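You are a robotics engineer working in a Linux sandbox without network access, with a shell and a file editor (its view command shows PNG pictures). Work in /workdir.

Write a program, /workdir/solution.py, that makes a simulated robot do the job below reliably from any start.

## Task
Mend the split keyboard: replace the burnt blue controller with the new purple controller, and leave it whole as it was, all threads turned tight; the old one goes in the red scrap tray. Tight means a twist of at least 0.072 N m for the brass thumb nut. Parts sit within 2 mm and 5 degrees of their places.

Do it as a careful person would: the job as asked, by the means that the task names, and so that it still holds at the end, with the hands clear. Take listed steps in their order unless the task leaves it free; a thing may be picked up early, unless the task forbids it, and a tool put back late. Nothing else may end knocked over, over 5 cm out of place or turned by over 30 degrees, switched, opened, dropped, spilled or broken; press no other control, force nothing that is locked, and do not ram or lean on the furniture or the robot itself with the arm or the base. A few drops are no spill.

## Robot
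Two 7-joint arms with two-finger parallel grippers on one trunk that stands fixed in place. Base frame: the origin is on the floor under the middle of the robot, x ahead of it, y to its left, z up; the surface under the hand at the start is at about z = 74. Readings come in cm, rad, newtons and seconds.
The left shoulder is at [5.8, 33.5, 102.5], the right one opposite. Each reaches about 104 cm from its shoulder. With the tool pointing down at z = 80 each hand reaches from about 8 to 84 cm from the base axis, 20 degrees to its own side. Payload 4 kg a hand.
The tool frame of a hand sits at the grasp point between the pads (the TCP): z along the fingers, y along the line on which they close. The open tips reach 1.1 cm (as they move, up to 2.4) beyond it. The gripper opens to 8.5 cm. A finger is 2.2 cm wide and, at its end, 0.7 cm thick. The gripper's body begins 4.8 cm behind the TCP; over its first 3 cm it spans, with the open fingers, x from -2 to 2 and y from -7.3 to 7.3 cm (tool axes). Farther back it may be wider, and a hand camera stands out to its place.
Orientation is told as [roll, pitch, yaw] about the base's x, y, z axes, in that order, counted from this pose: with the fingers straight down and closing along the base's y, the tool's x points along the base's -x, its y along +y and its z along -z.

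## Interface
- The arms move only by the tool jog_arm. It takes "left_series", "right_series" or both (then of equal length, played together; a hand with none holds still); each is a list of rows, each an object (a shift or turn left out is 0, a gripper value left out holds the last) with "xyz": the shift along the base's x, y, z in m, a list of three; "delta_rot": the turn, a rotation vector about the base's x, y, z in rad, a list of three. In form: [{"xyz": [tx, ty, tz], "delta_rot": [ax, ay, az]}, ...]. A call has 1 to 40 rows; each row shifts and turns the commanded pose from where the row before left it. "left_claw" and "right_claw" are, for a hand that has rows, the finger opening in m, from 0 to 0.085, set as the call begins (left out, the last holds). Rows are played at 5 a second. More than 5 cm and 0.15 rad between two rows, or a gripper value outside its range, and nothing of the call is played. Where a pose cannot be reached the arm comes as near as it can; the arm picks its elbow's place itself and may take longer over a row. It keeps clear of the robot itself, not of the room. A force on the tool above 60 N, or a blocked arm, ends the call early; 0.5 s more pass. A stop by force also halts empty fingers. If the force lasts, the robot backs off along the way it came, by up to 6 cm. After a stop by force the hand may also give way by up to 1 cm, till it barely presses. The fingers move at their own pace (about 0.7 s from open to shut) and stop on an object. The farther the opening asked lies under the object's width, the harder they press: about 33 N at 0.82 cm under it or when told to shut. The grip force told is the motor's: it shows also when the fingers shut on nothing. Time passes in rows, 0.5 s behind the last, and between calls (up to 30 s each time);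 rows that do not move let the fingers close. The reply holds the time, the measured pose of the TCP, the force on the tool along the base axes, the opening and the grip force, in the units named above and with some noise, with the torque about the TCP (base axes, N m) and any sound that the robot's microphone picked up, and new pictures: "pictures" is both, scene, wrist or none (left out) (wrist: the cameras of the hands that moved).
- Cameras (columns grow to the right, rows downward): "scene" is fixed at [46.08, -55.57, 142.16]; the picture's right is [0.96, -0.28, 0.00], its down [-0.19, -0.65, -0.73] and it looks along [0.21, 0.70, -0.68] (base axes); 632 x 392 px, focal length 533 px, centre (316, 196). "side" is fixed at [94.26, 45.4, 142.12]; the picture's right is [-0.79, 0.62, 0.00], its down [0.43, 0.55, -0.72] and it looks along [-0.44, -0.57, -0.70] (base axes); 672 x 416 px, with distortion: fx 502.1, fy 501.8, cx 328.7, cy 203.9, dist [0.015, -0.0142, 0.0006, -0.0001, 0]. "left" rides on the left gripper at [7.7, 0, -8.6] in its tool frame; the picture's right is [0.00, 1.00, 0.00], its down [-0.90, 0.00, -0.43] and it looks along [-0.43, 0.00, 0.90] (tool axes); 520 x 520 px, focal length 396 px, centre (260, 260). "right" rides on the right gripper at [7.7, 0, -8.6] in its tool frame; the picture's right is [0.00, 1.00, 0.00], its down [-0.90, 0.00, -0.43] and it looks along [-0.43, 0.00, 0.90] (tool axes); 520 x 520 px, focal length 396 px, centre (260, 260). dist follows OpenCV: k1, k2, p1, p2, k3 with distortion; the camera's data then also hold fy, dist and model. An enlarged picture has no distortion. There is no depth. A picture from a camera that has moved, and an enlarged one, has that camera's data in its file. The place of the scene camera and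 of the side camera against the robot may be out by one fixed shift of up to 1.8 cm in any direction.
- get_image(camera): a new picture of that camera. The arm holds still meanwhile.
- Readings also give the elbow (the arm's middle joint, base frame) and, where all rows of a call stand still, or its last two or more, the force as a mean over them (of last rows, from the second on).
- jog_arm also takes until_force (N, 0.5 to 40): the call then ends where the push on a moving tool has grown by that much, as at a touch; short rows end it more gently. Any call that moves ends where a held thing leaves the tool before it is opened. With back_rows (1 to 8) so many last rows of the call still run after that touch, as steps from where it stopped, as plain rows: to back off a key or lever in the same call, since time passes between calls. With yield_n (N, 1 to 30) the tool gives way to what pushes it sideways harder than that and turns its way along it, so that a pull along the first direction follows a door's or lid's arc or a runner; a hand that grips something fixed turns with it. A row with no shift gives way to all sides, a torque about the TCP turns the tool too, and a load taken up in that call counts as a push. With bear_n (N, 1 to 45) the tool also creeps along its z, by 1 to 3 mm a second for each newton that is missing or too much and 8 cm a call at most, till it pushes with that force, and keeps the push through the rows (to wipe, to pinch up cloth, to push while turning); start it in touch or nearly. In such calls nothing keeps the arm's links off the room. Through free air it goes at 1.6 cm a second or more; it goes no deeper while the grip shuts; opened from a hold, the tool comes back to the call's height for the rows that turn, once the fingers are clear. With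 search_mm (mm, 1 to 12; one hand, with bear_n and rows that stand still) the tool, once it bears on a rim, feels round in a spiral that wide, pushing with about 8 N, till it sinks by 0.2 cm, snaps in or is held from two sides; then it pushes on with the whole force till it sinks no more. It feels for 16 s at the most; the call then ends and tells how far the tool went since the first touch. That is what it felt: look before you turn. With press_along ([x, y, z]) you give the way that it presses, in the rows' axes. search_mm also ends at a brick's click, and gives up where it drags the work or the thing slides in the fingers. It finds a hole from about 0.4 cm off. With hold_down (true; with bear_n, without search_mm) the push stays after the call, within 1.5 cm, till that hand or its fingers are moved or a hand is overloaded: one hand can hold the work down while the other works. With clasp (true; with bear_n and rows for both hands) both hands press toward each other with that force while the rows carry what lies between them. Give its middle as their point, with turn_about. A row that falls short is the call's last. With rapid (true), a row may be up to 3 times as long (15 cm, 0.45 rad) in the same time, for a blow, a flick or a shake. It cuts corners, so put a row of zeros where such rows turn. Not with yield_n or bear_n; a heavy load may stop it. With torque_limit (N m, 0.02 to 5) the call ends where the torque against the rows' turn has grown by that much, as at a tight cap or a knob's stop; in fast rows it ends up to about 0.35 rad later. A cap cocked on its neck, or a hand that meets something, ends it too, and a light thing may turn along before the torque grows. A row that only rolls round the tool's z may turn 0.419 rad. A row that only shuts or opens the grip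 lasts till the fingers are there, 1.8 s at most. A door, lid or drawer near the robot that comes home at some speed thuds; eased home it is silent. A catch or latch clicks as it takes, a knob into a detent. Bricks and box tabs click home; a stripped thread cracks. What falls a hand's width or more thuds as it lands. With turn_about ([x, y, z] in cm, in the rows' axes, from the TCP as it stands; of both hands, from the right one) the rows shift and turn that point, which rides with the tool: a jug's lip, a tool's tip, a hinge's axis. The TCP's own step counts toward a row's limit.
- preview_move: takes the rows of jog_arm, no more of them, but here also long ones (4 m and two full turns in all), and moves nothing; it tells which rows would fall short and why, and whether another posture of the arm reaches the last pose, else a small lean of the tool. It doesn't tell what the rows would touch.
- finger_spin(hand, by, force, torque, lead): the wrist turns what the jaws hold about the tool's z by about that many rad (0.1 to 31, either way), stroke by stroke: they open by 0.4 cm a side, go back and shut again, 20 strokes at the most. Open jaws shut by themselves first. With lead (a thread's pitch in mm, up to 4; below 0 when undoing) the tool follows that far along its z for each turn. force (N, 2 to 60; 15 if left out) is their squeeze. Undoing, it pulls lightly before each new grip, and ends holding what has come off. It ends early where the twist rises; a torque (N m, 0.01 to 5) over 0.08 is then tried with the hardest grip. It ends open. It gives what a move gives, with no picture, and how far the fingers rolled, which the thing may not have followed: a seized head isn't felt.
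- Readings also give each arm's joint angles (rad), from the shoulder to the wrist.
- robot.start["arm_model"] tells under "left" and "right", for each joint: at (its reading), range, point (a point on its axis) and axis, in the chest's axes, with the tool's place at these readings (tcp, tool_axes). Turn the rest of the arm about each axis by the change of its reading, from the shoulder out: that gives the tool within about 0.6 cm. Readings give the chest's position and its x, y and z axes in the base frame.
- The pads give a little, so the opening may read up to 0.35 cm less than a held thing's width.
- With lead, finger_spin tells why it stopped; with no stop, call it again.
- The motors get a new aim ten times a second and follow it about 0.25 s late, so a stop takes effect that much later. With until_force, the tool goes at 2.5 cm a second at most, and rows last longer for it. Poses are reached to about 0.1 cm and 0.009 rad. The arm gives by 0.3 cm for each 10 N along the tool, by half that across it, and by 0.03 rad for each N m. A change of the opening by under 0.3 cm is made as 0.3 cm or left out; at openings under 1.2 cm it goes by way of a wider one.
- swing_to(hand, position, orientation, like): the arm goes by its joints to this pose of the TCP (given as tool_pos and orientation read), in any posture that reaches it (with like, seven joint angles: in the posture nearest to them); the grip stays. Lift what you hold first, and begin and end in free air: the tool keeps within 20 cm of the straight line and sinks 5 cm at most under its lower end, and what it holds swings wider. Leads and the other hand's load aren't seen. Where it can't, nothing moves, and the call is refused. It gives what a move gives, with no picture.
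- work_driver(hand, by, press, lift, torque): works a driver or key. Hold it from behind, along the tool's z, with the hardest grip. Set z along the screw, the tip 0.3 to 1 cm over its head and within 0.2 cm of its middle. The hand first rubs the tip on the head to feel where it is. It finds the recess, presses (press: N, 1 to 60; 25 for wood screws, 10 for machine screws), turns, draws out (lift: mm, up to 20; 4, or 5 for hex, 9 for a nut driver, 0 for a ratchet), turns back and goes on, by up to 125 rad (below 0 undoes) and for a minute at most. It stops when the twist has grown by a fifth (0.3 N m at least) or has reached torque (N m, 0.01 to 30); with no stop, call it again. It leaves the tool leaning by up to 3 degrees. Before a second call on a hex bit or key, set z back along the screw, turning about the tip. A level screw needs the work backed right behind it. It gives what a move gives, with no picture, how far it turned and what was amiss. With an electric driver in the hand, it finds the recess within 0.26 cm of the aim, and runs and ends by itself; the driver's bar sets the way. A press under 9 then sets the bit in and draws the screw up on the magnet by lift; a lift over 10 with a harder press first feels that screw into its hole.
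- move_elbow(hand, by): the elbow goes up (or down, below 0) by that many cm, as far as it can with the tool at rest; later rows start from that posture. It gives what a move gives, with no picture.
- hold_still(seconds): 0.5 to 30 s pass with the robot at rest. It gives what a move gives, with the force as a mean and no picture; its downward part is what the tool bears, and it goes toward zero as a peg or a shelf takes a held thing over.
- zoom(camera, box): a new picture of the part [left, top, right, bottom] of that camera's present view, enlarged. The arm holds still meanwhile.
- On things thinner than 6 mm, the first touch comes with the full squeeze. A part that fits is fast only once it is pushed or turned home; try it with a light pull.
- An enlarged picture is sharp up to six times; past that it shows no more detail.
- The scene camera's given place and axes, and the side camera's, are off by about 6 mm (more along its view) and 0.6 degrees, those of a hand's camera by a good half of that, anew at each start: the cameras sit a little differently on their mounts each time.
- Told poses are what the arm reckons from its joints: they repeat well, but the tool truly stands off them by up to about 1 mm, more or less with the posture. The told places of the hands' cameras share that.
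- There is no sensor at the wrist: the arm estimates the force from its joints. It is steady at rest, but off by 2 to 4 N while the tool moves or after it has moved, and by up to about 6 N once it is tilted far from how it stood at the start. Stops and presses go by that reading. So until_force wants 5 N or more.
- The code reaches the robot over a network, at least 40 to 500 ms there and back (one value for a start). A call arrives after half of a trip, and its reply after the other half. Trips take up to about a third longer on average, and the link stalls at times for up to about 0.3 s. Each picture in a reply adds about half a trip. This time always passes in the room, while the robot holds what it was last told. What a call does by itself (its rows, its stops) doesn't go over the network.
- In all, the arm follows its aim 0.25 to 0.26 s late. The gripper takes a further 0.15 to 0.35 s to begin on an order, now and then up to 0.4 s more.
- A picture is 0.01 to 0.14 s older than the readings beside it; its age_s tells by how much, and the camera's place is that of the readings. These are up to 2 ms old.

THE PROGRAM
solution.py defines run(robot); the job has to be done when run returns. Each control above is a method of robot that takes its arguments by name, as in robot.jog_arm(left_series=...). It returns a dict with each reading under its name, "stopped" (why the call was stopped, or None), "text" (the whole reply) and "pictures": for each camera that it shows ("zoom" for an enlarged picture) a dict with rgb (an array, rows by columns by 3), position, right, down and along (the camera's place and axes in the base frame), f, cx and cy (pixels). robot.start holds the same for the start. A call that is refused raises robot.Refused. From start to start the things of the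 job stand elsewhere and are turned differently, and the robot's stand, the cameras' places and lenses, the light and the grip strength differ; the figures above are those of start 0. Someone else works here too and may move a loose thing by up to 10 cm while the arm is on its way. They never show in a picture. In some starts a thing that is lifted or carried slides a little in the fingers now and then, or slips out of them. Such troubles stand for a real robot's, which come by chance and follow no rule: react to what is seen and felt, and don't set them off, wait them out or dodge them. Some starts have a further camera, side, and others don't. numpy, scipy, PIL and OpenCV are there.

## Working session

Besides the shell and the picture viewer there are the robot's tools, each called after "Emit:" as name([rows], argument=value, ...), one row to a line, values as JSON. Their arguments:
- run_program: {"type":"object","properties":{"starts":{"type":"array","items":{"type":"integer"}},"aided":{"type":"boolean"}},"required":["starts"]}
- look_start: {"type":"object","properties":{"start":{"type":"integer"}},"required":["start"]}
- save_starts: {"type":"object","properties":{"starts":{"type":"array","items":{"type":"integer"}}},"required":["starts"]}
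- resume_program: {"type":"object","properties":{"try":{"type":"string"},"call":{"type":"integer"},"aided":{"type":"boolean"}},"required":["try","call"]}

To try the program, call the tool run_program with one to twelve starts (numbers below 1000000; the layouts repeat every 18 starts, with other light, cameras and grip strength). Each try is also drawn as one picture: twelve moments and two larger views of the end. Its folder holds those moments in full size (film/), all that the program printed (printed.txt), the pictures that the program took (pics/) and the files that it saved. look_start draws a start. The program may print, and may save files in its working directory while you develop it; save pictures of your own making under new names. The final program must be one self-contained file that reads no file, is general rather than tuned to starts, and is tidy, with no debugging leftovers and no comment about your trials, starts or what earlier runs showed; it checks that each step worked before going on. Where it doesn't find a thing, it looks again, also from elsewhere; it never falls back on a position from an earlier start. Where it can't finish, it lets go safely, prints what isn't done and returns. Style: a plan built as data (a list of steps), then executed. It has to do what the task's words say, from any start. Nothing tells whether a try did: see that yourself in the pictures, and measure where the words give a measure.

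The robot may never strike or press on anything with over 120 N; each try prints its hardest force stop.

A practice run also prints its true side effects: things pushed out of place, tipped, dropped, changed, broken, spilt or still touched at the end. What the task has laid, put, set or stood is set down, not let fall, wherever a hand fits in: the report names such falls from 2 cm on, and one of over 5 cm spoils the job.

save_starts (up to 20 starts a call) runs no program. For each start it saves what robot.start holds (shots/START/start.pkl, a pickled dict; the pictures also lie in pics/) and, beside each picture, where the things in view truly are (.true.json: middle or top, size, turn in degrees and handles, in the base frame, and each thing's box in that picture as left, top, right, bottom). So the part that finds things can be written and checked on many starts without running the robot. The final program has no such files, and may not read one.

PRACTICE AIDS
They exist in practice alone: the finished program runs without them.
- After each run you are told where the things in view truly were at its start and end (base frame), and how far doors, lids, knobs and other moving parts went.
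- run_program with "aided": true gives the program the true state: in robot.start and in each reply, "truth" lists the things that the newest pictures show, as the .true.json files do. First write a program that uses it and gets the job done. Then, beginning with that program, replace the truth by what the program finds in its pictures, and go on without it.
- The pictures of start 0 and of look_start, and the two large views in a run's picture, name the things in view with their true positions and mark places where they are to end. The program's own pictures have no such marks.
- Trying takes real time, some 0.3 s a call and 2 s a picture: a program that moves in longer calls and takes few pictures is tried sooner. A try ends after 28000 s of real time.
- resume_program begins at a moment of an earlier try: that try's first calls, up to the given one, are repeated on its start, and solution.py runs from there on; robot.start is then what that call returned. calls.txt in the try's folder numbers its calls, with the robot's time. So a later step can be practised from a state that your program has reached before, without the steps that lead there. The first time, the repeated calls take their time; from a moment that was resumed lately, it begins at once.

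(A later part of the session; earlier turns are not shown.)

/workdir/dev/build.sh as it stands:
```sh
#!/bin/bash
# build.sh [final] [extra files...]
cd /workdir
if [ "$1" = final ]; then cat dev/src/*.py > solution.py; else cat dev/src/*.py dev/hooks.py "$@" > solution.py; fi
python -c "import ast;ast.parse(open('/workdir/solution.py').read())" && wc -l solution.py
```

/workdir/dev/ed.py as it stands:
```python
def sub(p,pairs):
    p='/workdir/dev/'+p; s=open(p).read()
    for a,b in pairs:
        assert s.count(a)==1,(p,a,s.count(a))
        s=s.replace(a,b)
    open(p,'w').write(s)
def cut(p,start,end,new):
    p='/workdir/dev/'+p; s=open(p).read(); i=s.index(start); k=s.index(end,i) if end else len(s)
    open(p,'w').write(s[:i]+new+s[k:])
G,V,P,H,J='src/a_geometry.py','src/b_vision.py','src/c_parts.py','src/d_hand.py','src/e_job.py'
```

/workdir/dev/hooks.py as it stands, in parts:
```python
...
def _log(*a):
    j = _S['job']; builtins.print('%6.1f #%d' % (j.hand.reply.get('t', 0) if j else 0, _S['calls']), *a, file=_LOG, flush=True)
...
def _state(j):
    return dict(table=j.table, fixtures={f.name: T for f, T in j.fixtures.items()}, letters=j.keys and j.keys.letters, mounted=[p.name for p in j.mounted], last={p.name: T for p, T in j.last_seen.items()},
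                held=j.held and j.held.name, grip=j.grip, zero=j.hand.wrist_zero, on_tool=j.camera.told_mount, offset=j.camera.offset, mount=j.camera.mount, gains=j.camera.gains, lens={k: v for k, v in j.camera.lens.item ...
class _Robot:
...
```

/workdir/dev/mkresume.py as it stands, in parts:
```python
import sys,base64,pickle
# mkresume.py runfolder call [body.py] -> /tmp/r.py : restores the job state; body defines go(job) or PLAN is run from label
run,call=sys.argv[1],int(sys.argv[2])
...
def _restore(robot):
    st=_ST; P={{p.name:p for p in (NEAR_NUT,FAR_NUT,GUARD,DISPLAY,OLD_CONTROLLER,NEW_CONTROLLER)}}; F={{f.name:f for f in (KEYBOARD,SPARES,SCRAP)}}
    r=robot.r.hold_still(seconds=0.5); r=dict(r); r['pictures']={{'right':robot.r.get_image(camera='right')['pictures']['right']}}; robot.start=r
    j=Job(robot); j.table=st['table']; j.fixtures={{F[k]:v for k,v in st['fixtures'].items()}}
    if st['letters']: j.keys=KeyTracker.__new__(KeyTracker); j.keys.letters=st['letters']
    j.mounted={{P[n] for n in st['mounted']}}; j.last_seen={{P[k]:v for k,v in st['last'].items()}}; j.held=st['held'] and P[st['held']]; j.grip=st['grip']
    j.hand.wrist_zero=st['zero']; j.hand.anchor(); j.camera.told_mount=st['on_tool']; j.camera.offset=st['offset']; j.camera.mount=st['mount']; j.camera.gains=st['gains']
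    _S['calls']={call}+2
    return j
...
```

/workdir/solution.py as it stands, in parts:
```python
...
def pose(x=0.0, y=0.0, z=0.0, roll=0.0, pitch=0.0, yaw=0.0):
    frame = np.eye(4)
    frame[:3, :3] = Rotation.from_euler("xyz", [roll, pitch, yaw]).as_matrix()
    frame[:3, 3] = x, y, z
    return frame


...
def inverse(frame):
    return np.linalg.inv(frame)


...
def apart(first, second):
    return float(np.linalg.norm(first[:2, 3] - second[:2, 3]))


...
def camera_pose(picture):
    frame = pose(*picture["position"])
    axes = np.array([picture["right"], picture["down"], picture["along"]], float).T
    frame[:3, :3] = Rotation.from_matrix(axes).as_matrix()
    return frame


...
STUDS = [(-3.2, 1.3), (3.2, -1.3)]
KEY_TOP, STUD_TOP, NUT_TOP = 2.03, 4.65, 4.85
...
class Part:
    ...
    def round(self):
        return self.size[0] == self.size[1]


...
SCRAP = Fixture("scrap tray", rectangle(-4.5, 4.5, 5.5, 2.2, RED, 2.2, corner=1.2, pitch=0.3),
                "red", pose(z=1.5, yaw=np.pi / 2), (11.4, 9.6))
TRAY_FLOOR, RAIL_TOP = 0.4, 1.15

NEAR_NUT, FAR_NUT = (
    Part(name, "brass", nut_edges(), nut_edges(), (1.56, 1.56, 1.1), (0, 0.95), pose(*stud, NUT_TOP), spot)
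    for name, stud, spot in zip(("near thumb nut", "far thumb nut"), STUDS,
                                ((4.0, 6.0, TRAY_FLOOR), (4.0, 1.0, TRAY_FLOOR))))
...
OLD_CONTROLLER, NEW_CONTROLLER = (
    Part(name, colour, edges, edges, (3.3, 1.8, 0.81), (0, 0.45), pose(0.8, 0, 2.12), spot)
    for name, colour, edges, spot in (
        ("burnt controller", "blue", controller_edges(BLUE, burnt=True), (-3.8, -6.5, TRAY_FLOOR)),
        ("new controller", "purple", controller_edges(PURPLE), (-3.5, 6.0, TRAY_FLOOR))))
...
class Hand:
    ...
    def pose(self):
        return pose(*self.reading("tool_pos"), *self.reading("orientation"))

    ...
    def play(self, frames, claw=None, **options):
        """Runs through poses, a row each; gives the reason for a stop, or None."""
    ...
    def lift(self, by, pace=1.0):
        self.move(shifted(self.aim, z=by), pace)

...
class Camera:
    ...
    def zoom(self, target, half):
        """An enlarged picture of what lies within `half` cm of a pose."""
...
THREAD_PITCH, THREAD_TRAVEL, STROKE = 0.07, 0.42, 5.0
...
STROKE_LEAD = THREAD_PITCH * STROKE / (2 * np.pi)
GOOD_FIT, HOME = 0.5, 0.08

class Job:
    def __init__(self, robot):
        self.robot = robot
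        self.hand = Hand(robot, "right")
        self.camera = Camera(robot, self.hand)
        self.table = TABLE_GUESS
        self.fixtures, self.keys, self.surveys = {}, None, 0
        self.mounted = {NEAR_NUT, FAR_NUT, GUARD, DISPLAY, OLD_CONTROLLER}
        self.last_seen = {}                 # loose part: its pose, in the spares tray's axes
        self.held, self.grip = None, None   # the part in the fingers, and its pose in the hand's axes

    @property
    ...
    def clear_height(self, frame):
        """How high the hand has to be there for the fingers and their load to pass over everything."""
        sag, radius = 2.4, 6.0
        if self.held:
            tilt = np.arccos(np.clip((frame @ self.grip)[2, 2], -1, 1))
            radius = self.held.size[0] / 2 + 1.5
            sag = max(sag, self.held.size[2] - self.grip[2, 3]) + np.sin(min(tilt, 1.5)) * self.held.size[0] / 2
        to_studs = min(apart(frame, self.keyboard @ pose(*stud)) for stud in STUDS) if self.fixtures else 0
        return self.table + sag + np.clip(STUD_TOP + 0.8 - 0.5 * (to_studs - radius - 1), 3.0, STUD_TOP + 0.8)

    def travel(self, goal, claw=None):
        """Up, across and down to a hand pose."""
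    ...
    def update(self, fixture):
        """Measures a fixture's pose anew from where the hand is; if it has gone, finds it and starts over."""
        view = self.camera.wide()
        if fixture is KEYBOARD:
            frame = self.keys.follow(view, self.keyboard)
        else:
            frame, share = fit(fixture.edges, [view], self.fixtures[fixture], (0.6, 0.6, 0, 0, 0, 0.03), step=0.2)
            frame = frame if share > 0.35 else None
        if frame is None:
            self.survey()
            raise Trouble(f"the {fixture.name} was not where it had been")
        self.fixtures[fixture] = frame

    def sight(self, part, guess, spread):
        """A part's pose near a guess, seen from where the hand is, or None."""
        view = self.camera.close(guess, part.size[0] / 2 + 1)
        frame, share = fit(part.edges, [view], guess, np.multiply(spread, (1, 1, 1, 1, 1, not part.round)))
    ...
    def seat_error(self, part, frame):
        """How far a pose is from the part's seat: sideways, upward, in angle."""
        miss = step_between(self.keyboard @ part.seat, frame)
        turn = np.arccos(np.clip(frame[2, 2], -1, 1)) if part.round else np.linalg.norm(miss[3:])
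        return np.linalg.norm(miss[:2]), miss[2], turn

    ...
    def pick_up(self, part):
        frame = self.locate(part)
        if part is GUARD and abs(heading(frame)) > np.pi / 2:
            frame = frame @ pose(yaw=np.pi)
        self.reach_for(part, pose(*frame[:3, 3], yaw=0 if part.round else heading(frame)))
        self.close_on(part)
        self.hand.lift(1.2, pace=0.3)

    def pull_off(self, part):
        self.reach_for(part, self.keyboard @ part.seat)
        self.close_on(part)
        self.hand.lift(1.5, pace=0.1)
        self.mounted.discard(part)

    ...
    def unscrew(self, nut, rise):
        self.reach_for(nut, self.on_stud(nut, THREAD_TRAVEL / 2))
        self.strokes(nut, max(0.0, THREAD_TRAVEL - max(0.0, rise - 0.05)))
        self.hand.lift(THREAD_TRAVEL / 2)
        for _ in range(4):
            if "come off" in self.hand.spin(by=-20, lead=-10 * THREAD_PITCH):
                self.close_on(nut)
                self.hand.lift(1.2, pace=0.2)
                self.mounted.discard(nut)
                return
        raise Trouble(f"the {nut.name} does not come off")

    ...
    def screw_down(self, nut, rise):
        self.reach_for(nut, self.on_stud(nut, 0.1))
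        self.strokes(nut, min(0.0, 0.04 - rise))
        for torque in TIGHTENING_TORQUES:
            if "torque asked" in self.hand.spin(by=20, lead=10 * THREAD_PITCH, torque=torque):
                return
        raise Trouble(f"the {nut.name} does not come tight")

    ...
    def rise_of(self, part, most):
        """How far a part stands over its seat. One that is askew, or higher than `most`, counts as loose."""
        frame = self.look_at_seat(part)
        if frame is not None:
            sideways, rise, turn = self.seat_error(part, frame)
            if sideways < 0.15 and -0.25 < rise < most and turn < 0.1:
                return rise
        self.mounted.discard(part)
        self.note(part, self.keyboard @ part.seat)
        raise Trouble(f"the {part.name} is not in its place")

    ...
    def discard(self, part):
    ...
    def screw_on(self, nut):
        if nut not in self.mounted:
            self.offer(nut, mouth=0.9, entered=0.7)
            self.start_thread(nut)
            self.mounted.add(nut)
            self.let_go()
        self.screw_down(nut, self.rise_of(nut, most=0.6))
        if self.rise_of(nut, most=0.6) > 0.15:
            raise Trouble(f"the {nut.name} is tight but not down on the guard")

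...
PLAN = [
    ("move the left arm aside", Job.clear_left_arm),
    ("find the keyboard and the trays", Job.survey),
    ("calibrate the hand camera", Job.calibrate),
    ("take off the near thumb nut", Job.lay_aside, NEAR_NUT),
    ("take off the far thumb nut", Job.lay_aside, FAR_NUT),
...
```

```bash
cd /workdir && cp -r dev/src /tmp/src_v22 && mkdir -p dev/old && cp solution.py dev/old/v22_dev.py && cat > /tmp/e.py <<'EOF'
exec(open('/workdir/dev/ed.py').read())
sub(J,[
("""        to_studs = min(apart(frame, self.keyboard @ pose(*stud)) for stud in STUDS) if self.fixtures else 0
        return self.table + sag + np.clip(STUD_TOP + 0.8 - 0.5 * (to_studs - radius - 1), 3.0, STUD_TOP + 0.8)
""","""        if not self.fixtures:
            return self.table + sag + STUD_TOP + 0.8
        to_studs = min(apart(frame, self.keyboard @ pose(*stud)) for stud in STUDS)
        to_walls = min(apart(frame, self.keyboard @ pose(-1.2, 5.2)) - 9.5, apart(frame, self.fixtures[SCRAP]) - 7)
        tops = [top - 0.8 * max(0.0, distance - radius - 1) for top, distance in
                ((STUD_TOP, to_studs), (SCRAP_RIM, to_walls), (TRAY_FLOOR + NEAR_NUT.size[2], 0))]
        return self.table + sag + max(tops) + 0.8
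"""),
("""        self.last_seen = {}                 # loose part: its pose, in the spares tray's axes
""","""        self.last_seen = {}                 # loose part: its pose, in the spares tray's axes
        self.first_rise = {}                # part: how high it seemed to stand before it was taken off
"""),
("""            if frame is None:
                self.mounted.discard(part)
                self.pick_up(part)
            elif part.round:
                self.unscrew(part, self.seat_error(part, frame)[1])
            else:
                self.pull_off(part)
""","""            if frame is None:
                self.mounted.discard(part)
                self.pick_up(part)
            else:
                rise = self.seat_error(part, frame)[1]
                rise -= self.first_rise.setdefault(part, rise)
                self.unscrew(part, rise) if part.round else self.pull_off(part)
"""),
("""        \"\"\"How far a part stands over its seat. One that is askew, or higher than `most`, counts as loose.\"\"\"
""","""        \"\"\"How much higher a part stands than at first. One that is askew, or over `most`, counts as loose.\"\"\"
"""),
("""            if sideways < 0.15 and -0.25 < rise < most and turn < 0.1:
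""","""            rise -= self.first_rise.get(OLD_CONTROLLER if part is NEW_CONTROLLER else part, 0.0)
            if sideways < 0.15 and -0.3 < rise < most and turn < 0.1:
"""),
("GOOD_FIT, HOME = 0.5, 0.08","GOOD_FIT, HOME = 0.5, 0.05"),
("min(0.0, 0.04 - rise)","min(0.0, 0.02 - rise)"),
("max(0.0, THREAD_TRAVEL - max(0.0, rise - 0.05))","max(0.0, THREAD_TRAVEL - max(0.0, rise))"),
("self.rise_of(nut, most=0.6) > 0.15","self.rise_of(nut, most=0.6) > 0.1"),
])
sub(P,[("TRAY_FLOOR, RAIL_TOP = 0.4, 1.15","TRAY_FLOOR, RAIL_TOP, SCRAP_RIM = 0.4, 1.15, 2.2")])
sub('hooks.py',[("held=j.held and j.held.name,","first={p.name: r for p, r in j.first_rise.items()}, held=j.held and j.held.name,")])
sub('mkresume.py',[("j.held=st['held'] and","j.first_rise={{P[k]:v for k,v in st.get('first',{{}}).items()}}; j.held=st['held'] and")])
EOF
python /tmp/e.py && cat > dev/x_drop.py <<'EOF'
# forced drops + data set
class _Skip(Exception): pass
_KEY={'near thumb nut':'brass','far thumb nut':'brass','guard':'green','display':'red disp','burnt controller':'burnt','new controller':'new purple'}
def _carry(self, frame):
    hand=self.hand; part=self.held; rng=np.random.default_rng(int(abs(hand.pose[0,3])*1e4+hand.reply['t']*100))
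    got=[]; f=hand.follow; hand.follow=lambda frames,claw=None: got.append(frames)
    self.travel(frame @ inverse(self.grip)); del hand.follow
    frames=got[0]; d=np.array([apart(x,frames[0]) for x in frames]); k=int(np.argmax(d>rng.uniform(0.05,0.9)*d[-1]))
    k=max(k-1,1); hand.play(frames[:k]); hand.play(frames[k:k+4],claw=part.width+0.35); self.held=None
    at=frames[k]@self.grip; hand.lift(6,pace=2)
    self.travel(pose(at[0,3]-4,at[1,3],self.table+25),claw=8.5)
    r=self.robot.get_image(camera='right'); c=[t for t in r['truth'] if t['name'].startswith(_KEY[part.name]) and 'centre' in t]
    c=[t for t in c if not(part.round and t['centre'][2]>78.1 and t['tilt']==0)]
    if not c: _log('DROP',part.name,'lost'); raise _Skip
    t=min(c,key=lambda t:np.hypot(*(at[:2,3]-t['centre'][:2]))); place=pose(*t['centre'])
    rel=(inverse(self.keyboard)@place)[:3,3]; rt=(inverse(self.spares)@place)[:3,3]
    _log('DROP',part.name,'from h %.1f'%(at[2,3]-self.table-part.size[2]),'went %.1f'%apart(at,place),'kb',rel.round(1),'tray',rt[:2].round(1),'yaw',t['yaw'],'tilt',t['tilt'])
    pics=[r['pictures']['right']]
    for dx,dy in ((0,-4),(0,4),(-6,0)):
        self.travel(pose(place[0,3]+dx,place[1,3]+dy,self.table+11)); pics.append(self.camera.zoom(place,part.size[0]/2+1.8))
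    cam=self.camera
    pickle.dump(dict(part=part.name,truth=t,table=self.table,fix={f.name:T for f,T in self.fixtures.items()},at=at,views=[(p,cam.offset@camera_pose(p)@inverse(cam.told_mount),cam.mount,cam.gains) for p in pics]),open('drop_%s.pkl'%part.name.replace(' ','_'),'wb'))
    raise _Skip
Job.carry=_carry
_att2=attempt
def attempt(robot,label,action,*a):
    try: return _att2(robot,label,action,*a)
    except _Skip: return True
PLAN[:]=PLAN[:9]
ATTEMPTS=2
def print(*a): _log('PRINT',*a)
EOF
dev/build.sh dev/x_drop.py
```

```text
1219 solution.py
```

Emit:
run_program(starts=[18,19,20,21,23,24,25,26,28,29,30,31], aided=true)

```text
start 18: the program ran to its end; ended at 507 s after 209 calls; force stops 0; side effects: none; picture: runs/023_start18/film.png
truly, at the start (base frame, cm): green acrylic guard middle [65.2, -5.2, 77.6], turned -90.0 degrees; new purple controller middle [64.2, -19.3, 75.0], turned -95.0 degrees; red display module middle [65.4, -5.2, 76.8], turned -90.0 degrees; brass thumb nut middle [68.4, -6.5, 78.3], turned -90.0 degrees; brass thumb nut middle [62.0, -3.9, 78.3], turned -90.0 degrees; burnt blue controller middle [66.0, -5.2, 75.9], turned -90.0 degrees; scrap top [60.5, 18.2, 74.4], turned -58.0 degrees; beige spares tray middle [67.1, -25.5, 74.6], turned -95.0 degrees; red scrap tray middle [60.5, 18.2, 75.1], turned -58.0 degrees; split keyboard half middle [64.0, 0.0, 76.3], turned -90.0 degrees
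truly, at the end (base frame, cm): green acrylic guard middle [67.2, -20.9, 75.0], turned -72.0 degrees; new purple controller middle [64.5, -18.4, 75.0], turned -100.0 degrees; red display module middle [64.6, -9.5, 74.5], turned 116.0 degrees; brass thumb nut middle [71.6, -17.8, 75.2], turned 22.0 degrees; brass thumb nut middle [70.2, -27.4, 74.9], turned -166.0 degrees; burnt blue controller middle [66.0, -2.8, 75.8], turned -86.0 degrees; scrap top [60.5, 18.2, 74.4], turned -58.0 degrees; beige spares tray middle [67.2, -25.3, 74.6], turned -95.0 degrees; split keyboard half middle [64.0, 0.0, 76.3], turned -90.0 degrees

start 19: the program ran to its end; ended at 562 s after 202 calls; force stops 0; side effects: none; picture: runs/023_start19/film.png
truly, at the start (base frame, cm): green acrylic guard middle [70.2, -10.2, 77.6], turned -90.0 degrees; new purple controller middle [67.1, -19.8, 75.0], turned -94.0 degrees; red display module middle [70.4, -10.2, 76.8], turned -90.0 degrees; brass thumb nut middle [73.4, -11.5, 78.3], turned -90.0 degrees; brass thumb nut middle [67.0, -8.9, 78.3], turned -90.0 degrees; burnt blue controller middle [71.0, -10.2, 75.9], turned -90.0 degrees; scrap top [62.6, 11.7, 74.4], turned -112.0 degrees; beige spares tray middle [70.1, -26.1, 74.6], turned -94.0 degrees; red scrap tray middle [62.6, 11.7, 75.1], turned -112.0 degrees; split keyboard half middle [69.0, -5.0, 76.3], turned -90.0 degrees; yellow duster middle [69.3, 45.7, 76.7], its own corners [[71.0, 41.5, 74.5], [80.8, 45.3, 74.5], [73.3, 39.2, 74.5], [58.0, 46.3, 74.1]], 25% lying open
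truly, at the end (base frame, cm): green acrylic guard middle [71.3, -25.7, 74.5], turned -90.0 degrees; new purple controller middle [67.8, -17.7, 75.0], turned -97.0 degrees; red display module middle [70.1, -14.3, 74.8], turned -128.0 degrees; brass thumb nut middle [73.6, -18.2, 74.9], turned -83.0 degrees; brass thumb nut middle [68.7, -12.2, 75.8], turned -48.0 degrees; burnt blue controller middle [60.2, 13.5, 75.0], turned -11.0 degrees; scrap top [62.6, 11.7, 74.4], turned -112.0 degrees; beige spares tray middle [70.1, -26.1, 74.6], turned -94.0 degrees; split keyboard half middle [69.0, -5.0, 76.3], turned -90.0 degrees; red scrap tray middle [62.6, 11.7, 75.1], turned -112.0 degrees; split keyboard leaflet middle [100.1, -3.2, 87.3], turned -89.0 degrees

start 20: the program ran to its end; ended at 496 s after 202 calls; force stops 0; side effects: none; picture: runs/023_start20/film.png
truly, at the start (base frame, cm): green acrylic guard middle [55.2, -0.2, 77.6], turned -90.0 degrees; new purple controller middle [55.8, -10.7, 75.0], turned -106.0 degrees; red display module middle [55.4, -0.2, 76.8], turned -90.0 degrees; brass thumb nut middle [58.4, -1.5, 78.3], turned -90.0 degrees; brass thumb nut middle [52.0, 1.1, 78.3], turned -90.0 degrees; burnt blue controller middle [56.0, -0.2, 75.9], turned -90.0 degrees; scrap top [54.9, 28.1, 74.4], turned -80.0 degrees; red scrap tray middle [54.9, 28.1, 75.1], turned -80.0 degrees; split keyboard half middle [54.0, 5.0, 76.3], turned -90.0 degrees; beige spares tray middle [57.4, -17.4, 74.6], turned -106.0 degrees; yellow duster middle [54.3, 55.7, 76.7], its own corners [[56.0, 51.5, 74.5], [65.8, 55.3, 74.5], [58.3, 49.2, 74.5], [43.0, 56.3, 74.1]], 25% lying open; blue cloth basket middle [58.0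, 56.0, 75.7], turned -90.0 degrees; split keyboard leaflet middle [83.6, 4.9, 87.3], turned -91.0 degrees
truly, at the end (base frame, cm): green acrylic guard middle [55.4, -14.0, 74.5], turned -98.0 degrees; new purple controller middle [56.2, -5.5, 75.4], turned -18.0 degrees; red display module middle [53.0, -9.9, 75.0], turned 142.0 degrees; brass thumb nut middle [71.3, -3.6, 74.8], turned -82.0 degrees; brass thumb nut middle [61.1, -10.1, 75.2], turned -128.0 degrees; burnt blue controller middle [55.3, 18.3, 74.4], turned 52.0 degrees; scrap top [54.9, 28.1, 74.4], turned -80.0 degrees; split keyboard half middle [54.0, 5.0, 76.3], turned -90.0 degrees; beige spares tray middle [57.4, -17.4, 74.6], turned -106.0 degrees; split keyboard leaflet middle [83.6, 4.9, 87.3], turned -91.0 degrees; red scrap tray middle [54.9, 28.1, 75.1], turned -80.0 degrees; yellow duster middle [54.3, 55.7, 76.7], its own corners [[56.0, 51.5, 74.5], [65.8, 55.3, 74.5], [58.3, 49.2, 74.5], [43.0, 56.3, 74.1]], 25% lying open

start 21: the program ran to its end; ended at 515 s after 202 calls; force stops 0; side effects: none; picture: runs/023_start21/film.png
truly, at the start (base frame, cm): green acrylic guard middle [60.2, -5.2, 77.6], turned -90.0 degrees; new purple controller middle [58.8, -18.7, 75.0], turned -96.0 degrees; red display module middle [60.4, -5.2, 76.8], turned -90.0 degrees; brass thumb nut middle [63.4, -6.5, 78.3], turned -90.0 degrees; brass thumb nut middle [57.0, -3.9, 78.3], turned -90.0 degrees; burnt blue controller middle [61.0, -5.2, 75.9], turned -90.0 degrees; scrap top [62.0, 19.3, 74.4], turned -69.0 degrees; red scrap tray middle [62.0, 19.3, 75.1], turned -69.0 degrees; beige spares tray middle [61.5, -25.0, 74.6], turned -96.0 degrees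; split keyboard half middle [59.0, 0.0, 76.3], turned -90.0 degrees; yellow duster middle [59.3, 50.7, 76.7], its own corners [[61.0, 46.5, 74.5], [70.8, 50.3, 74.5], [63.3, 44.2, 74.5], [48.0, 51.3, 74.1]], 25% lying open; blue cloth basket middle [63.0, 51.0, 75.7], turned -90.0 degrees
truly, at the end (base frame, cm): green acrylic guard middle [61.7, -19.6, 74.5], turned -95.0 degrees; new purple controller middle [64.2, -24.0, 75.0], turned -116.0 degrees; red display module middle [59.4, -11.6, 74.5], turned -90.0 degrees; brass thumb nut middle [63.3, -25.6, 74.9], turned 64.0 degrees; brass thumb nut middle [59.1, -19.7, 75.2], turned -51.0 degrees; burnt blue controller middle [61.4, 18.3, 75.0], turned 95.0 degrees; scrap top [62.0, 19.3, 74.4], turned -69.0 degrees; beige spares tray middle [61.5, -25.0, 74.6], turned -96.0 degrees; split keyboard half middle [59.0, 0.0, 76.3], turned -90.0 degrees; yellow duster middle [59.3, 50.7, 76.7], its own corners [[61.0, 46.5, 74.5], [70.8, 50.3, 74.5], [63.3, 44.2, 74.5], [48.0, 51.3, 74.1]], 25% lying open

start 23: the program ran to its end; ended at 527 s after 230 calls; force stops 0; side effects: none; picture: runs/023_start23/film.png
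truly, at the start (base frame, cm): green acrylic guard middle [65.2, -5.2, 77.6], turned -90.0 degrees; new purple controller middle [63.1, -22.9, 75.0], turned -101.0 degrees; red display module middle [65.4, -5.2, 76.8], turned -90.0 degrees; brass thumb nut middle [68.4, -6.5, 78.3], turned -90.0 degrees; brass thumb nut middle [62.0, -3.9, 78.3], turned -90.0 degrees; burnt blue controller middle [66.0, -5.2, 75.9], turned -90.0 degrees; scrap top [58.8, 18.9, 74.4], turned -112.0 degrees; red scrap tray middle [58.8, 18.9, 75.1], turned -112.0 degrees; split keyboard half middle [64.0, 0.0, 76.3], turned -90.0 degrees; beige spares tray middle [65.4, -29.5, 74.6], turned -101.0 degrees; yellow duster middle [64.3, 50.7, 76.7], its own corners [[66.0, 46.5, 74.5], [75.8, 50.3, 74.5], [68.3, 44.2, 74.5], [53.0, 51.3, 74.1]], 25% lying open
truly, at the end (base frame, cm): green acrylic guard middle [64.5, -11.2, 74.8], turned 81.0 degrees; new purple controller middle [63.1, -22.9, 75.0], turned -101.0 degrees; red display module middle [62.2, -22.7, 75.8], turned -98.0 degrees; brass thumb nut middle [66.4, -33.0, 74.9], turned 28.0 degrees; brass thumb nut middle [66.0, -13.7, 74.5], turned -65.0 degrees; burnt blue controller middle [62.8, 2.2, 76.7], turned -41.0 degrees; scrap top [58.8, 18.9, 74.4], turned -112.0 degrees; beige spares tray middle [65.4, -29.5, 74.6], turned -101.0 degrees; split keyboard half middle [64.0, 0.0, 76.3], turned -90.0 degrees

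start 24: the program ran to its end; ended at 479 s after 208 calls; force stops 0; side effects: none; picture: runs/023_start24/film.png
truly, at the start (base frame, cm): green acrylic guard middle [60.2, -5.2, 77.6], turned -90.0 degrees; new purple controller middle [58.4, -19.1, 75.0], turned -89.0 degrees; red display module middle [60.4, -5.2, 76.8], turned -90.0 degrees; brass thumb nut middle [63.4, -6.5, 78.3], turned -90.0 degrees; brass thumb nut middle [57.0, -3.9, 78.3], turned -90.0 degrees; burnt blue controller middle [61.0, -5.2, 75.9], turned -90.0 degrees; scrap top [60.1, 18.1, 74.4], turned -119.0 degrees; red scrap tray middle [60.1, 18.1, 75.1], turned -119.0 degrees; beige spares tray middle [62.0, -25.1, 74.6], turned -89.0 degrees; split keyboard half middle [59.0, 0.0, 76.3], turned -90.0 degrees; yellow duster middle [59.3, 50.7, 76.7], its own corners [[61.0, 46.5, 74.5], [70.8, 50.3, 74.5], [63.3, 44.2, 74.5], [48.0, 51.3, 74.1]], 25% lying open; blue cloth basket middle [63.0, 51.0, 75.7], turned -90.0 degrees
truly, at the end (base frame, cm): green acrylic guard middle [63.0, -23.1, 74.5], turned -90.0 degrees; new purple controller middle [58.4, -19.1, 75.0], turned -92.0 degrees; red display module middle [58.0, -20.7, 75.1], turned -21.0 degrees; brass thumb nut middle [63.9, -10.2, 74.5], turned -60.0 degrees; brass thumb nut middle [63.8, -16.4, 75.2], turned -171.0 degrees; burnt blue controller middle [61.0, 10.0, 74.4], turned 96.0 degrees; scrap top [60.1, 18.2, 74.4], turned -119.0 degrees; beige spares tray middle [62.0, -25.2, 74.6], turned -89.0 degrees; split keyboard half middle [59.0, 0.0, 76.3], turned -90.0 degrees; yellow duster middle [59.3, 50.7, 76.7], its own corners [[61.0, 46.5, 74.5], [70.8, 50.3, 74.5], [63.3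, 44.2, 74.5], [48.0, 51.3, 74.1]], 25% lying open

start 25: the program ran to its end; ended at 497 s after 202 calls; force stops 0; side effects: none; picture: runs/023_start25/film.png
truly, at the start (base frame, cm): green acrylic guard middle [65.2, 4.8, 77.6], turned -90.0 degrees; new purple controller middle [62.7, -10.4, 75.0], turned -117.0 degrees; red display module middle [65.4, 4.8, 76.8], turned -90.0 degrees; brass thumb nut middle [68.4, 3.5, 78.3], turned -90.0 degrees; brass thumb nut middle [62.0, 6.1, 78.3], turned -90.0 degrees; burnt blue controller middle [66.0, 4.8, 75.9], turned -90.0 degrees; scrap top [64.5, 32.7, 74.4], turned -99.0 degrees; red scrap tray middle [64.5, 32.7, 75.1], turned -99.0 degrees; split keyboard half middle [64.0, 10.0, 76.3], turned -90.0 degrees; beige spares tray middle [63.1, -17.4, 74.6], turned -117.0 degrees
truly, at the end (base frame, cm): green acrylic guard middle [63.1, -15.4, 74.5], turned -111.0 degrees; new purple controller middle [62.4, -9.2, 74.8], turned 102.0 degrees; red display module middle [62.3, -3.1, 74.5], turned -119.0 degrees; brass thumb nut middle [67.1, -12.8, 74.9], turned -95.0 degrees; brass thumb nut middle [64.9, -10.5, 74.9], turned -96.0 degrees; burnt blue controller middle [65.6, 10.7, 76.7], turned -88.0 degrees; scrap top [64.5, 32.7, 74.4], turned -99.0 degrees; beige spares tray middle [63.1, -17.4, 74.6], turned -117.0 degrees; split keyboard half middle [64.0, 10.0, 76.3], turned -90.0 degrees; split keyboard leaflet middle [93.5, 4.2, 87.3], turned -103.0 degrees; red scrap tray middle [64.5, 32.7, 75.1], turned -99.0 degrees

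start 26: the program ran to its end; ended at 483 s after 202 calls; force stops 0; side effects: none; picture: runs/023_start26/film.png
truly, at the start (base frame, cm): green acrylic guard middle [60.2, -10.2, 77.6], turned -90.0 degrees; new purple controller middle [56.8, -20.6, 75.0], turned -97.0 degrees; red display module middle [60.4, -10.2, 76.8], turned -90.0 degrees; brass thumb nut middle [63.4, -11.5, 78.3], turned -90.0 degrees; brass thumb nut middle [57.0, -8.9, 78.3], turned -90.0 degrees; burnt blue controller middle [61.0, -10.2, 75.9], turned -90.0 degrees; scrap top [53.9, 13.1, 74.4], turned -82.0 degrees; beige spares tray middle [59.5, -26.9, 74.6], turned -97.0 degrees; red scrap tray middle [53.9, 13.1, 75.1], turned -82.0 degrees; split keyboard half middle [59.0, -5.0, 76.3], turned -90.0 degrees
truly, at the end (base frame, cm): green acrylic guard middle [61.1, -28.0, 74.5], turned -98.0 degrees; new purple controller middle [59.5, -14.2, 74.6], turned -90.0 degrees; red display module middle [56.8, -24.3, 75.2], turned 86.0 degrees; brass thumb nut middle [64.2, -22.1, 74.9], turned 105.0 degrees; brass thumb nut middle [62.8, -18.8, 74.9], turned -72.0 degrees; burnt blue controller middle [54.2, 10.4, 75.0], turned -51.0 degrees; scrap top [53.9, 13.1, 74.4], turned -82.0 degrees; split keyboard half middle [59.0, -5.1, 76.3], turned -90.0 degrees; beige spares tray middle [59.5, -26.9, 74.6], turned -97.0 degrees; red scrap tray middle [53.9, 13.1, 75.1], turned -82.0 degrees; split keyboard leaflet middle [90.1, -0.2, 87.3], turned -92.0 degrees; yellow duster middle [59.3, 45.7, 76.7], its own corners [[61.0, 41.5, 74.5], [70.8, 45.3, 74.5], [63.3, 39.2, 74.5], [48.0, 46.3, 74.1]], 25% lying open

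start 28: the program ran to its end; ended at 511 s after 202 calls; force stops 0; side effects: none; picture: runs/023_start28/film.png
truly, at the start (base frame, cm): green acrylic guard middle [65.2, -0.2, 77.6], turned -90.0 degrees; new purple controller middle [62.1, -14.5, 75.0], turned -96.0 degrees; red display module middle [65.4, -0.2, 76.8], turned -90.0 degrees; brass thumb nut middle [68.4, -1.5, 78.3], turned -90.0 degrees; brass thumb nut middle [62.0, 1.1, 78.3], turned -90.0 degrees; burnt blue controller middle [66.0, -0.2, 75.9], turned -90.0 degrees; scrap top [62.1, 21.5, 74.4], turned -83.0 degrees; beige spares tray middle [65.0, -20.8, 74.6], turned -96.0 degrees; red scrap tray middle [62.1, 21.5, 75.1], turned -83.0 degrees; split keyboard half middle [64.0, 5.0, 76.3], turned -90.0 degrees
truly, at the end (base frame, cm): green acrylic guard middle [65.7, -6.8, 74.7], turned -79.0 degrees; new purple controller middle [62.9, -3.2, 74.9], turned -91.0 degrees; red display module middle [60.2, -11.9, 74.9], turned 78.0 degrees; brass thumb nut middle [69.2, -17.9, 74.9], turned -85.0 degrees; brass thumb nut middle [67.1, -9.2, 74.5], turned -87.0 degrees; burnt blue controller middle [64.8, 2.2, 76.0], turned 75.0 degrees; scrap top [62.1, 21.5, 74.4], turned -83.0 degrees; split keyboard half middle [64.0, 5.0, 76.3], turned -90.0 degrees; beige spares tray middle [65.0, -20.9, 74.6], turned -96.0 degrees; red scrap tray middle [62.1, 21.5, 75.1], turned -83.0 degrees; split keyboard leaflet middle [95.4, 10.0, 87.3], turned -86.0 degrees

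start 29: the program ran to its end; ended at 482 s after 202 calls; force stops 0; side effects: none; picture: runs/023_start29/film.png
truly, at the start (base frame, cm): green acrylic guard middle [60.2, -0.2, 77.6], turned -90.0 degrees; new purple controller middle [56.6, -11.5, 75.0], turned -100.0 degrees; red display module middle [60.4, -0.2, 76.8], turned -90.0 degrees; brass thumb nut middle [63.4, -1.5, 78.3], turned -90.0 degrees; brass thumb nut middle [57.0, 1.1, 78.3], turned -90.0 degrees; burnt blue controller middle [61.0, -0.2, 75.9], turned -90.0 degrees; scrap top [60.2, 22.9, 74.4], turned -88.0 degrees; red scrap tray middle [60.2, 22.9, 75.1], turned -88.0 degrees; beige spares tray middle [59.0, -18.0, 74.6], turned -100.0 degrees; split keyboard half middle [59.0, 5.0, 76.3], turned -90.0 degrees; yellow duster middle [59.3, 55.6, 76.7], its own corners [[61.1, 51.4, 74.5], [70.8, 55.3, 74.5], [63.3, 49.2, 74.5], [48.0, 56.2, 74.1]], 25% lying open; blue cloth basket middle [63.0, 56.0, 75.7], turned -90.0 degrees
truly, at the end (base frame, cm): green acrylic guard middle [61.2, -20.3, 75.1], turned -100.0 degrees; new purple controller middle [56.9, -4.3, 74.9], turned -71.0 degrees; red display module middle [56.9, -8.4, 74.9], turned 93.0 degrees; brass thumb nut middle [63.9, -12.9, 74.9], turned -78.0 degrees; brass thumb nut middle [62.4, -5.9, 74.5], turned 50.0 degrees; burnt blue controller middle [61.5, 10.7, 76.7], turned -56.0 degrees; scrap top [60.2, 22.9, 74.4], turned -88.0 degrees; split keyboard half middle [59.0, 4.9, 76.3], turned -90.0 degrees; beige spares tray middle [59.0, -18.0, 74.6], turned -100.0 degrees; red scrap tray middle [60.2, 22.9, 75.1], turned -88.0 degrees; split keyboard leaflet middle [89.5, 1.1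, 87.3], turned -84.0 degrees; yellow duster middle [59.3, 55.6, 76.7], its own corners [[61.1, 51.4, 74.5], [70.8, 55.3, 74.5], [63.3, 49.2, 74.5], [48.0, 56.2, 74.1]], 25% lying open

start 30: the program ran to its end; ended at 485 s after 213 calls; force stops 0; side effects: none; picture: runs/023_start30/film.png
truly, at the start (base frame, cm): green acrylic guard middle [55.2, -10.2, 77.6], turned -90.0 degrees; new purple controller middle [54.4, -23.7, 75.0], turned -118.0 degrees; red display module middle [55.4, -10.2, 76.8], turned -90.0 degrees; brass thumb nut middle [58.4, -11.5, 78.3], turned -90.0 degrees; brass thumb nut middle [52.0, -8.9, 78.3], turned -90.0 degrees; burnt blue controller middle [56.0, -10.2, 75.9], turned -90.0 degrees; scrap top [50.5, 17.6, 74.4], turned -67.0 degrees; red scrap tray middle [50.5, 17.6, 75.1], turned -67.0 degrees; split keyboard half middle [54.0, -5.0, 76.3], turned -90.0 degrees; beige spares tray middle [54.7, -30.6, 74.6], turned -118.0 degrees
truly, at the end (base frame, cm): green acrylic guard middle [54.0, -14.4, 75.1], turned -90.0 degrees; new purple controller middle [55.9, -13.5, 75.4], turned -90.0 degrees; red display module middle [52.2, -20.6, 75.1], turned -109.0 degrees; brass thumb nut middle [58.4, -16.8, 74.5], turned -58.0 degrees; brass thumb nut middle [53.2, -16.1, 74.8], turned -2.0 degrees; burnt blue controller middle [54.9, -8.3, 75.8], turned 76.0 degrees; scrap top [50.5, 17.6, 74.4], turned -67.0 degrees; split keyboard half middle [54.0, -5.1, 76.3], turned -90.0 degrees; beige spares tray middle [54.6, -30.8, 74.6], turned -117.0 degrees; red scrap tray middle [50.5, 17.6, 75.1], turned -67.0 degrees; split keyboard leaflet middle [84.1, -11.7, 87.3], turned -82.0 degrees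; yellow duster middle [54.3, 45.7, 76.7], its own corners [[56.0, 41.5, 74.5], [65.8, 45.3, 74.5], [58.3, 39.2, 74.5], [43.0, 46.3, 74.1]], 25% lying open; blue cloth basket middle [58.0, 46.0, 75.7], turned -90.0 degrees

start 31: the program ran to its end; ended at 501 s after 208 calls; force stops 0; side effects: sk nut on the floor; picture: runs/023_start31/film.png
truly, at the start (base frame, cm): green acrylic guard middle [55.2, -5.2, 77.6], turned -90.0 degrees; new purple controller middle [55.4, -15.2, 75.0], turned -100.0 degrees; red display module middle [55.4, -5.2, 76.8], turned -90.0 degrees; brass thumb nut middle [58.4, -6.5, 78.3], turned -90.0 degrees; brass thumb nut middle [52.0, -3.9, 78.3], turned -90.0 degrees; burnt blue controller middle [56.0, -5.2, 75.9], turned -90.0 degrees; scrap top [51.1, 17.3, 74.4], turned -82.0 degrees; red scrap tray middle [51.1, 17.3, 75.1], turned -82.0 degrees; beige spares tray middle [57.8, -21.8, 74.6], turned -100.0 degrees; split keyboard half middle [54.0, 0.0, 76.3], turned -90.0 degrees
truly, at the end (base frame, cm): green acrylic guard middle [57.6, -18.7, 74.5], turned -99.0 degrees; new purple controller middle [55.4, -15.2, 75.0], turned -100.0 degrees; red display module middle [54.5, -16.6, 75.2], turned -96.0 degrees; brass thumb nut middle [60.5, -15.3, 74.9], turned -75.0 degrees; brass thumb nut middle [8.0, -43.3, 0.8], turned -56.0 degrees; burnt blue controller middle [54.3, 1.0, 76.7], turned -77.0 degrees; scrap top [51.1, 17.3, 74.4], turned -82.0 degrees; beige spares tray middle [57.8, -21.7, 74.6], turned -100.0 degrees; split keyboard half middle [54.0, -0.1, 76.3], turned -90.0 degrees; yellow duster middle [54.3, 50.6, 76.7], its own corners [[56.1, 46.4, 74.5], [65.8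, 50.3, 74.5], [58.3, 44.2, 74.5], [43.0, 51.2, 74.1]], 25% lying open; blue cloth basket middle [58.0, 51.0, 75.7], turned -90.0 degrees
```

```bash
cd /workdir; grep -H "DROP" runs/023_*/log.txt | sed -E 's/runs\/023_start([0-9]+)\/log.txt: *[0-9.]+ #[0-9]+ DROP/\1/; s/ thumb nut/nut/; s/ controller//; s/  +/ /g' | sort -k2,2 -s; grep -H PRINT runs/023_*/log.txt | grep -v mended | sed 's/runs.023_//; s/log.txt//' | cut -c1-150
```

```text
18 burnt from h 5.5 went 0.7 kb [0.8 2.4 1.7] tray [-3.3 23.1] yaw -86.0 tilt 0
19 burnt from h 3.9 went 6.6 kb [-10. 23.6 1. ] tray [-12.4 38.5] yaw -11.0 tilt 0
20 burnt from h 4.2 went 2.6 kb [ 0.1 18.5 0.3] tray [-12.6 34.1] yaw 52.0 tilt 173
21 burnt from h 4.0 went 4.3 kb [ 1.2 23.6 1.1] tray [-4.9 43.8] yaw 95.0 tilt 0
23 burnt from h 4.9 went 0.6 kb [-2.3 7.3 2.7] tray [-8. 30.2] yaw -41.0 tilt 81
24 burnt from h 4.6 went 4.2 kb [ 0.7 15.2 0.4] tray [-0.4 35.5] yaw 96.0 tilt 173
25 burnt from h 5.2 went 0.2 kb [0.5 5.8 2.6] tray [-10.5 26.4] yaw -88.0 tilt 0
26 burnt from h 3.7 went 1.4 kb [-6. 20.7 1. ] tray [-9.5 36.3] yaw -51.0 tilt 0
28 burnt from h 5.0 went 3.3 kb [-0.4 2.4 2. ] tray [-2.8 22.9] yaw 75.0 tilt 149
29 burnt from h 4.7 went 0.8 kb [ 1.4 10.9 2.7] tray [-3.3 28.1] yaw -56.0 tilt 0
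30 burnt from h 5.5 went 1.9 kb [-0.3 2. 1.8] tray [-10.1 19.9] yaw 76.0 tilt 171
31 burnt from h 4.9 went 0.9 kb [-0.8 6.3 2.7] tray [-7.4 21.9] yaw -77.0 tilt 0
18 display from h 5.5 went 2.4 kb [-0.7 -4.3 0.5] tray [-4.1 16.3] yaw 116.0 tilt 180
19 display from h 4.9 went 0.8 kb [-0.1 -4.2 0.8] tray [-0.7 11.4] yaw -128.0 tilt 19
20 display from h 4.4 went 2.6 kb [-2.2 -9.7 0.9] tray [-6.8 6.4] yaw 142.0 tilt 179
21 display from h 4.8 went 0.6 kb [-0.7 -6.3 0.6] tray [-3.4 13.9] yaw -90.0 tilt 0
23 display from h 3.8 went 0.9 kb [ -2.9 -17.6 1.8] tray [-3.8 5.6] yaw -98.0 tilt 15
24 display from h 3.7 went 0.8 kb [ -2.3 -15.5 1.1] tray [-3.7 4.9] yaw -20.0 tilt 5
25 display from h 5.5 went 6.7 kb [-2.7 -8. 0.4] tray [-7. 12.6] yaw -119.0 tilt 0
26 display from h 3.5 went 0.7 kb [ -3.3 -14. 1.2] tray [-2.8 2.2] yaw 86.0 tilt 108
28 display from h 4.8 went 7.2 kb [ -5. -11.7 0.8] tray [-5.8 8.3] yaw 78.0 tilt 180
29 display from h 4.0 went 2.6 kb [-3.4 -8.1 0.9] tray [-4.5 8.5] yaw 93.0 tilt 180
30 display from h 3.7 went 2.4 kb [ -2.3 -11.4 0.9] tray [-5.6 7.2] yaw -84.0 tilt 11
31 display from h 3.8 went 0.1 kb [ -0.5 -11.4 1.2] tray [-4.2 4.6] yaw -96.0 tilt 0
18 farnut from h 5.1 went 6.2 kb [ 6.4 -12.9 1.2] tray [3.7 8.5] yaw 22.0 tilt 90
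19 farnut from h 4.7 went 0.9 kb [ 3.5 -8. 0.9] tray [3.1 7.8] yaw -83.0 tilt 0
20 farnut from h 5.4 went 5.2 kb [ 5.8 -10. 1.1] tray [1. 8.5] yaw -128.0 tilt 90
21 farnut from h 4.5 went 9.7 kb [ 3.2 -20.3 1. ] tray [2.1 0.5] yaw 64.0 tilt 180
23 farnut from h 4.3 went 6.4 kb [ 0.8 -8.6 0.5] tray [-1.8 15.2] yaw -65.0 tilt 0
24 farnut from h 5.4 went 0.0 kb [ 3.6 -5. 0.5] tray [ 2.3 15.3] yaw -60.0 tilt 0
25 farnut from h 3.8 went 0.2 kb [ 2.1 -17.7 0.8] tray [1.7 6.3] yaw -95.0 tilt 0
26 farnut from h 4.5 went 0.6 kb [ 2.6 -8.5 0.9] tray [2.5 8.4] yaw -72.0 tilt 0
28 farnut from h 3.6 went 1.4 kb [ 4. -17.7 0.8] tray [3.8 3.4] yaw -85.0 tilt 0
29 farnut from h 4.0 went 0.9 kb [ 3.6 -12.7 0.9] tray [3.2 5.3] yaw -78.0 tilt 0
30 farnut from h 5.2 went 0.3 kb [ 3.2 -6.6 0.4] tray [-3.1 14. ] yaw -58.0 tilt 0
31 farnut from h 4.5 went 1.3 kb [ 5.4 -10.1 0.9] tray [1.5 6.9] yaw -75.0 tilt 0
18 guard from h 4.9 went 2.5 kb [ 1.6 -16.1 1.1] tray [-0.8 4.8] yaw -70.0 tilt 18
19 guard from h 4.5 went 0.9 kb [ 1.2 -15.5 0.5] tray [1.4 0.2] yaw -90.0 tilt 0
20 guard from h 5.0 went 2.0 kb [ 0.4 -13. 0.9] tray [-3.3 4. ] yaw -107.0 tilt 14
21 guard from h 4.9 went 0.9 kb [ 1.6 -14.3 0.6] tray [-0.2 6.2] yaw -95.0 tilt 0
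23 guard from h 6.0 went 2.4 kb [-0.6 -6.1 0.8] tray [-3.8 17.3] yaw 81.0 tilt 161
24 guard from h 4.5 went 0.8 kb [ 2.7 -17.8 0.5] tray [1.3 2.5] yaw -90.0 tilt 0
25 guard from h 4.4 went 1.0 kb [ -1.9 -20.3 0.4] tray [-0.6 2.1] yaw -111.0 tilt 0
26 guard from h 4.3 went 0.6 kb [ 1. -17.7 0.5] tray [ 1.9 -1. ] yaw -98.0 tilt 0
28 guard from h 6.0 went 1.2 kb [ 0.7 -6.9 0.7] tray [-0.7 13.7] yaw -81.0 tilt 19
29 guard from h 4.1 went 0.3 kb [ 0.9 -20. 1.1] tray [ 1.8 -2.4] yaw -100.0 tilt 16
30 guard from h 5.9 went 1.0 kb [-1.3 -4.1 1. ] tray [-8.1 14.1] yaw -90.0 tilt 30
31 guard from h 4.7 went 0.1 kb [ 2.6 -13.4 0.5] tray [-0.8 3.1] yaw -99.0 tilt 0
18 nearnut from h 3.9 went 12.2 kb [ 4.8 -22.5 0.9] tray [ 2.9 -1.3] yaw -166.0 tilt 0
19 nearnut from h 5.2 went 0.3 kb [-1.4 -2.1 1.8] tray [-2.1 13.5] yaw -48.0 tilt 0
20 nearnut from h 3.9 went 1.6 kb [ 5.9 -9.9 1.1] tray [1. 8.5] yaw -128.0 tilt 90
21 nearnut lost
23 nearnut from h 4.7 went 0.8 kb [ 0.8 -8.6 0.5] tray [-1.8 15.2] yaw -65.0 tilt 0
24 nearnut from h 3.6 went 0.1 kb [ 3.6 -11.2 1.2] tray [2.1 9.1] yaw -171.0 tilt 90
25 nearnut from h 3.5 went 2.8 kb [ -0.2 -15.4 0.8] tray [-1.3 7.3] yaw -96.0 tilt 180
26 nearnut from h 3.8 went 0.8 kb [ 2.6 -8.6 0.9] tray [2.5 8.4] yaw -72.0 tilt 0
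28 nearnut from h 3.9 went 1.3 kb [ 1.9 -8.9 0.4] tray [ 0.7 11.9] yaw -74.0 tilt 0
29 nearnut from h 4.2 went 1.6 kb [ 2.1 -5.7 0.5] tray [ 0.5 11.9] yaw 50.0 tilt 180
30 nearnut lost
31 nearnut from h 5.7 went 0.2 kb [-2. -0. 4.6] tray [-7.5 15.6] yaw 43.0 tilt 90
19 new from h 3.0 went 0.5 kb [-2.3 -7.5 1. ] tray [-2.7 7.9] yaw -97.0 tilt 0
20 new from h 4.9 went 0.4 kb [ 1. -5.3 1.3] tray [-5. 11.5] yaw -18.0 tilt 45
25 new from h 3.0 went 2.3 kb [ -2.6 -14.1 0.7] tray [-4.1 7.3] yaw 102.0 tilt 173
26 new from h 4.0 went 1.4 kb [-0.6 -3.9 0.6] tray [-1.3 12.5] yaw -90.0 tilt 0
28 new from h 3.9 went 4.3 kb [-2.3 -3. 0.9] tray [-4.1 17.3] yaw -91.0 tilt 87
29 new from h 3.2 went 4.1 kb [-3.3 -4.1 0.9] tray [-5.2 12.6] yaw -71.0 tilt 87
30 new from h 4.5 went 2.5 kb [ 0.7 -3.2 1.3] tray [-6.9 15.8] yaw -90.0 tilt 30
start18/: 472.9 #188 PRINT plug in the new controller: something is in the way beside the new controller
start18/: 497.6 #205 PRINT plug in the new controller: the fingers missed the new controller
start18/: 506.7 #209 PRINT Not done: plug in the new controller
start21/: 480.2 #182 PRINT plug in the new controller: something is in the way beside the new controller
start21/: 505.8 #198 PRINT plug in the new controller: something is in the way beside the new controller
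start21/: 514.9 #202 PRINT Not done: plug in the new controller
start23/: 473.8 #199 PRINT plug in the new controller: the new controller is not to be found
start23/: 518.5 #226 PRINT plug in the new controller: the new controller is not to be found
start23/: 526.6 #230 PRINT Not done: plug in the new controller
start24/: 449.5 #188 PRINT plug in the new controller: something is in the way beside the new controller
start24/: 471.3 #204 PRINT plug in the new controller: something is in the way beside the new controller
start24/: 479.3 #208 PRINT Not done: plug in the new controller
start30/: 442.3 #183 PRINT plug in the new controller: the fingers missed the new controller
start31/: 469.5 #188 PRINT plug in the new controller: something is in the way beside the new controller
start31/: 492.7 #204 PRINT plug in the new controller: something is in the way beside the new controller
start31/: 500.9 #208 PRINT Not done: plug in the new controller
```

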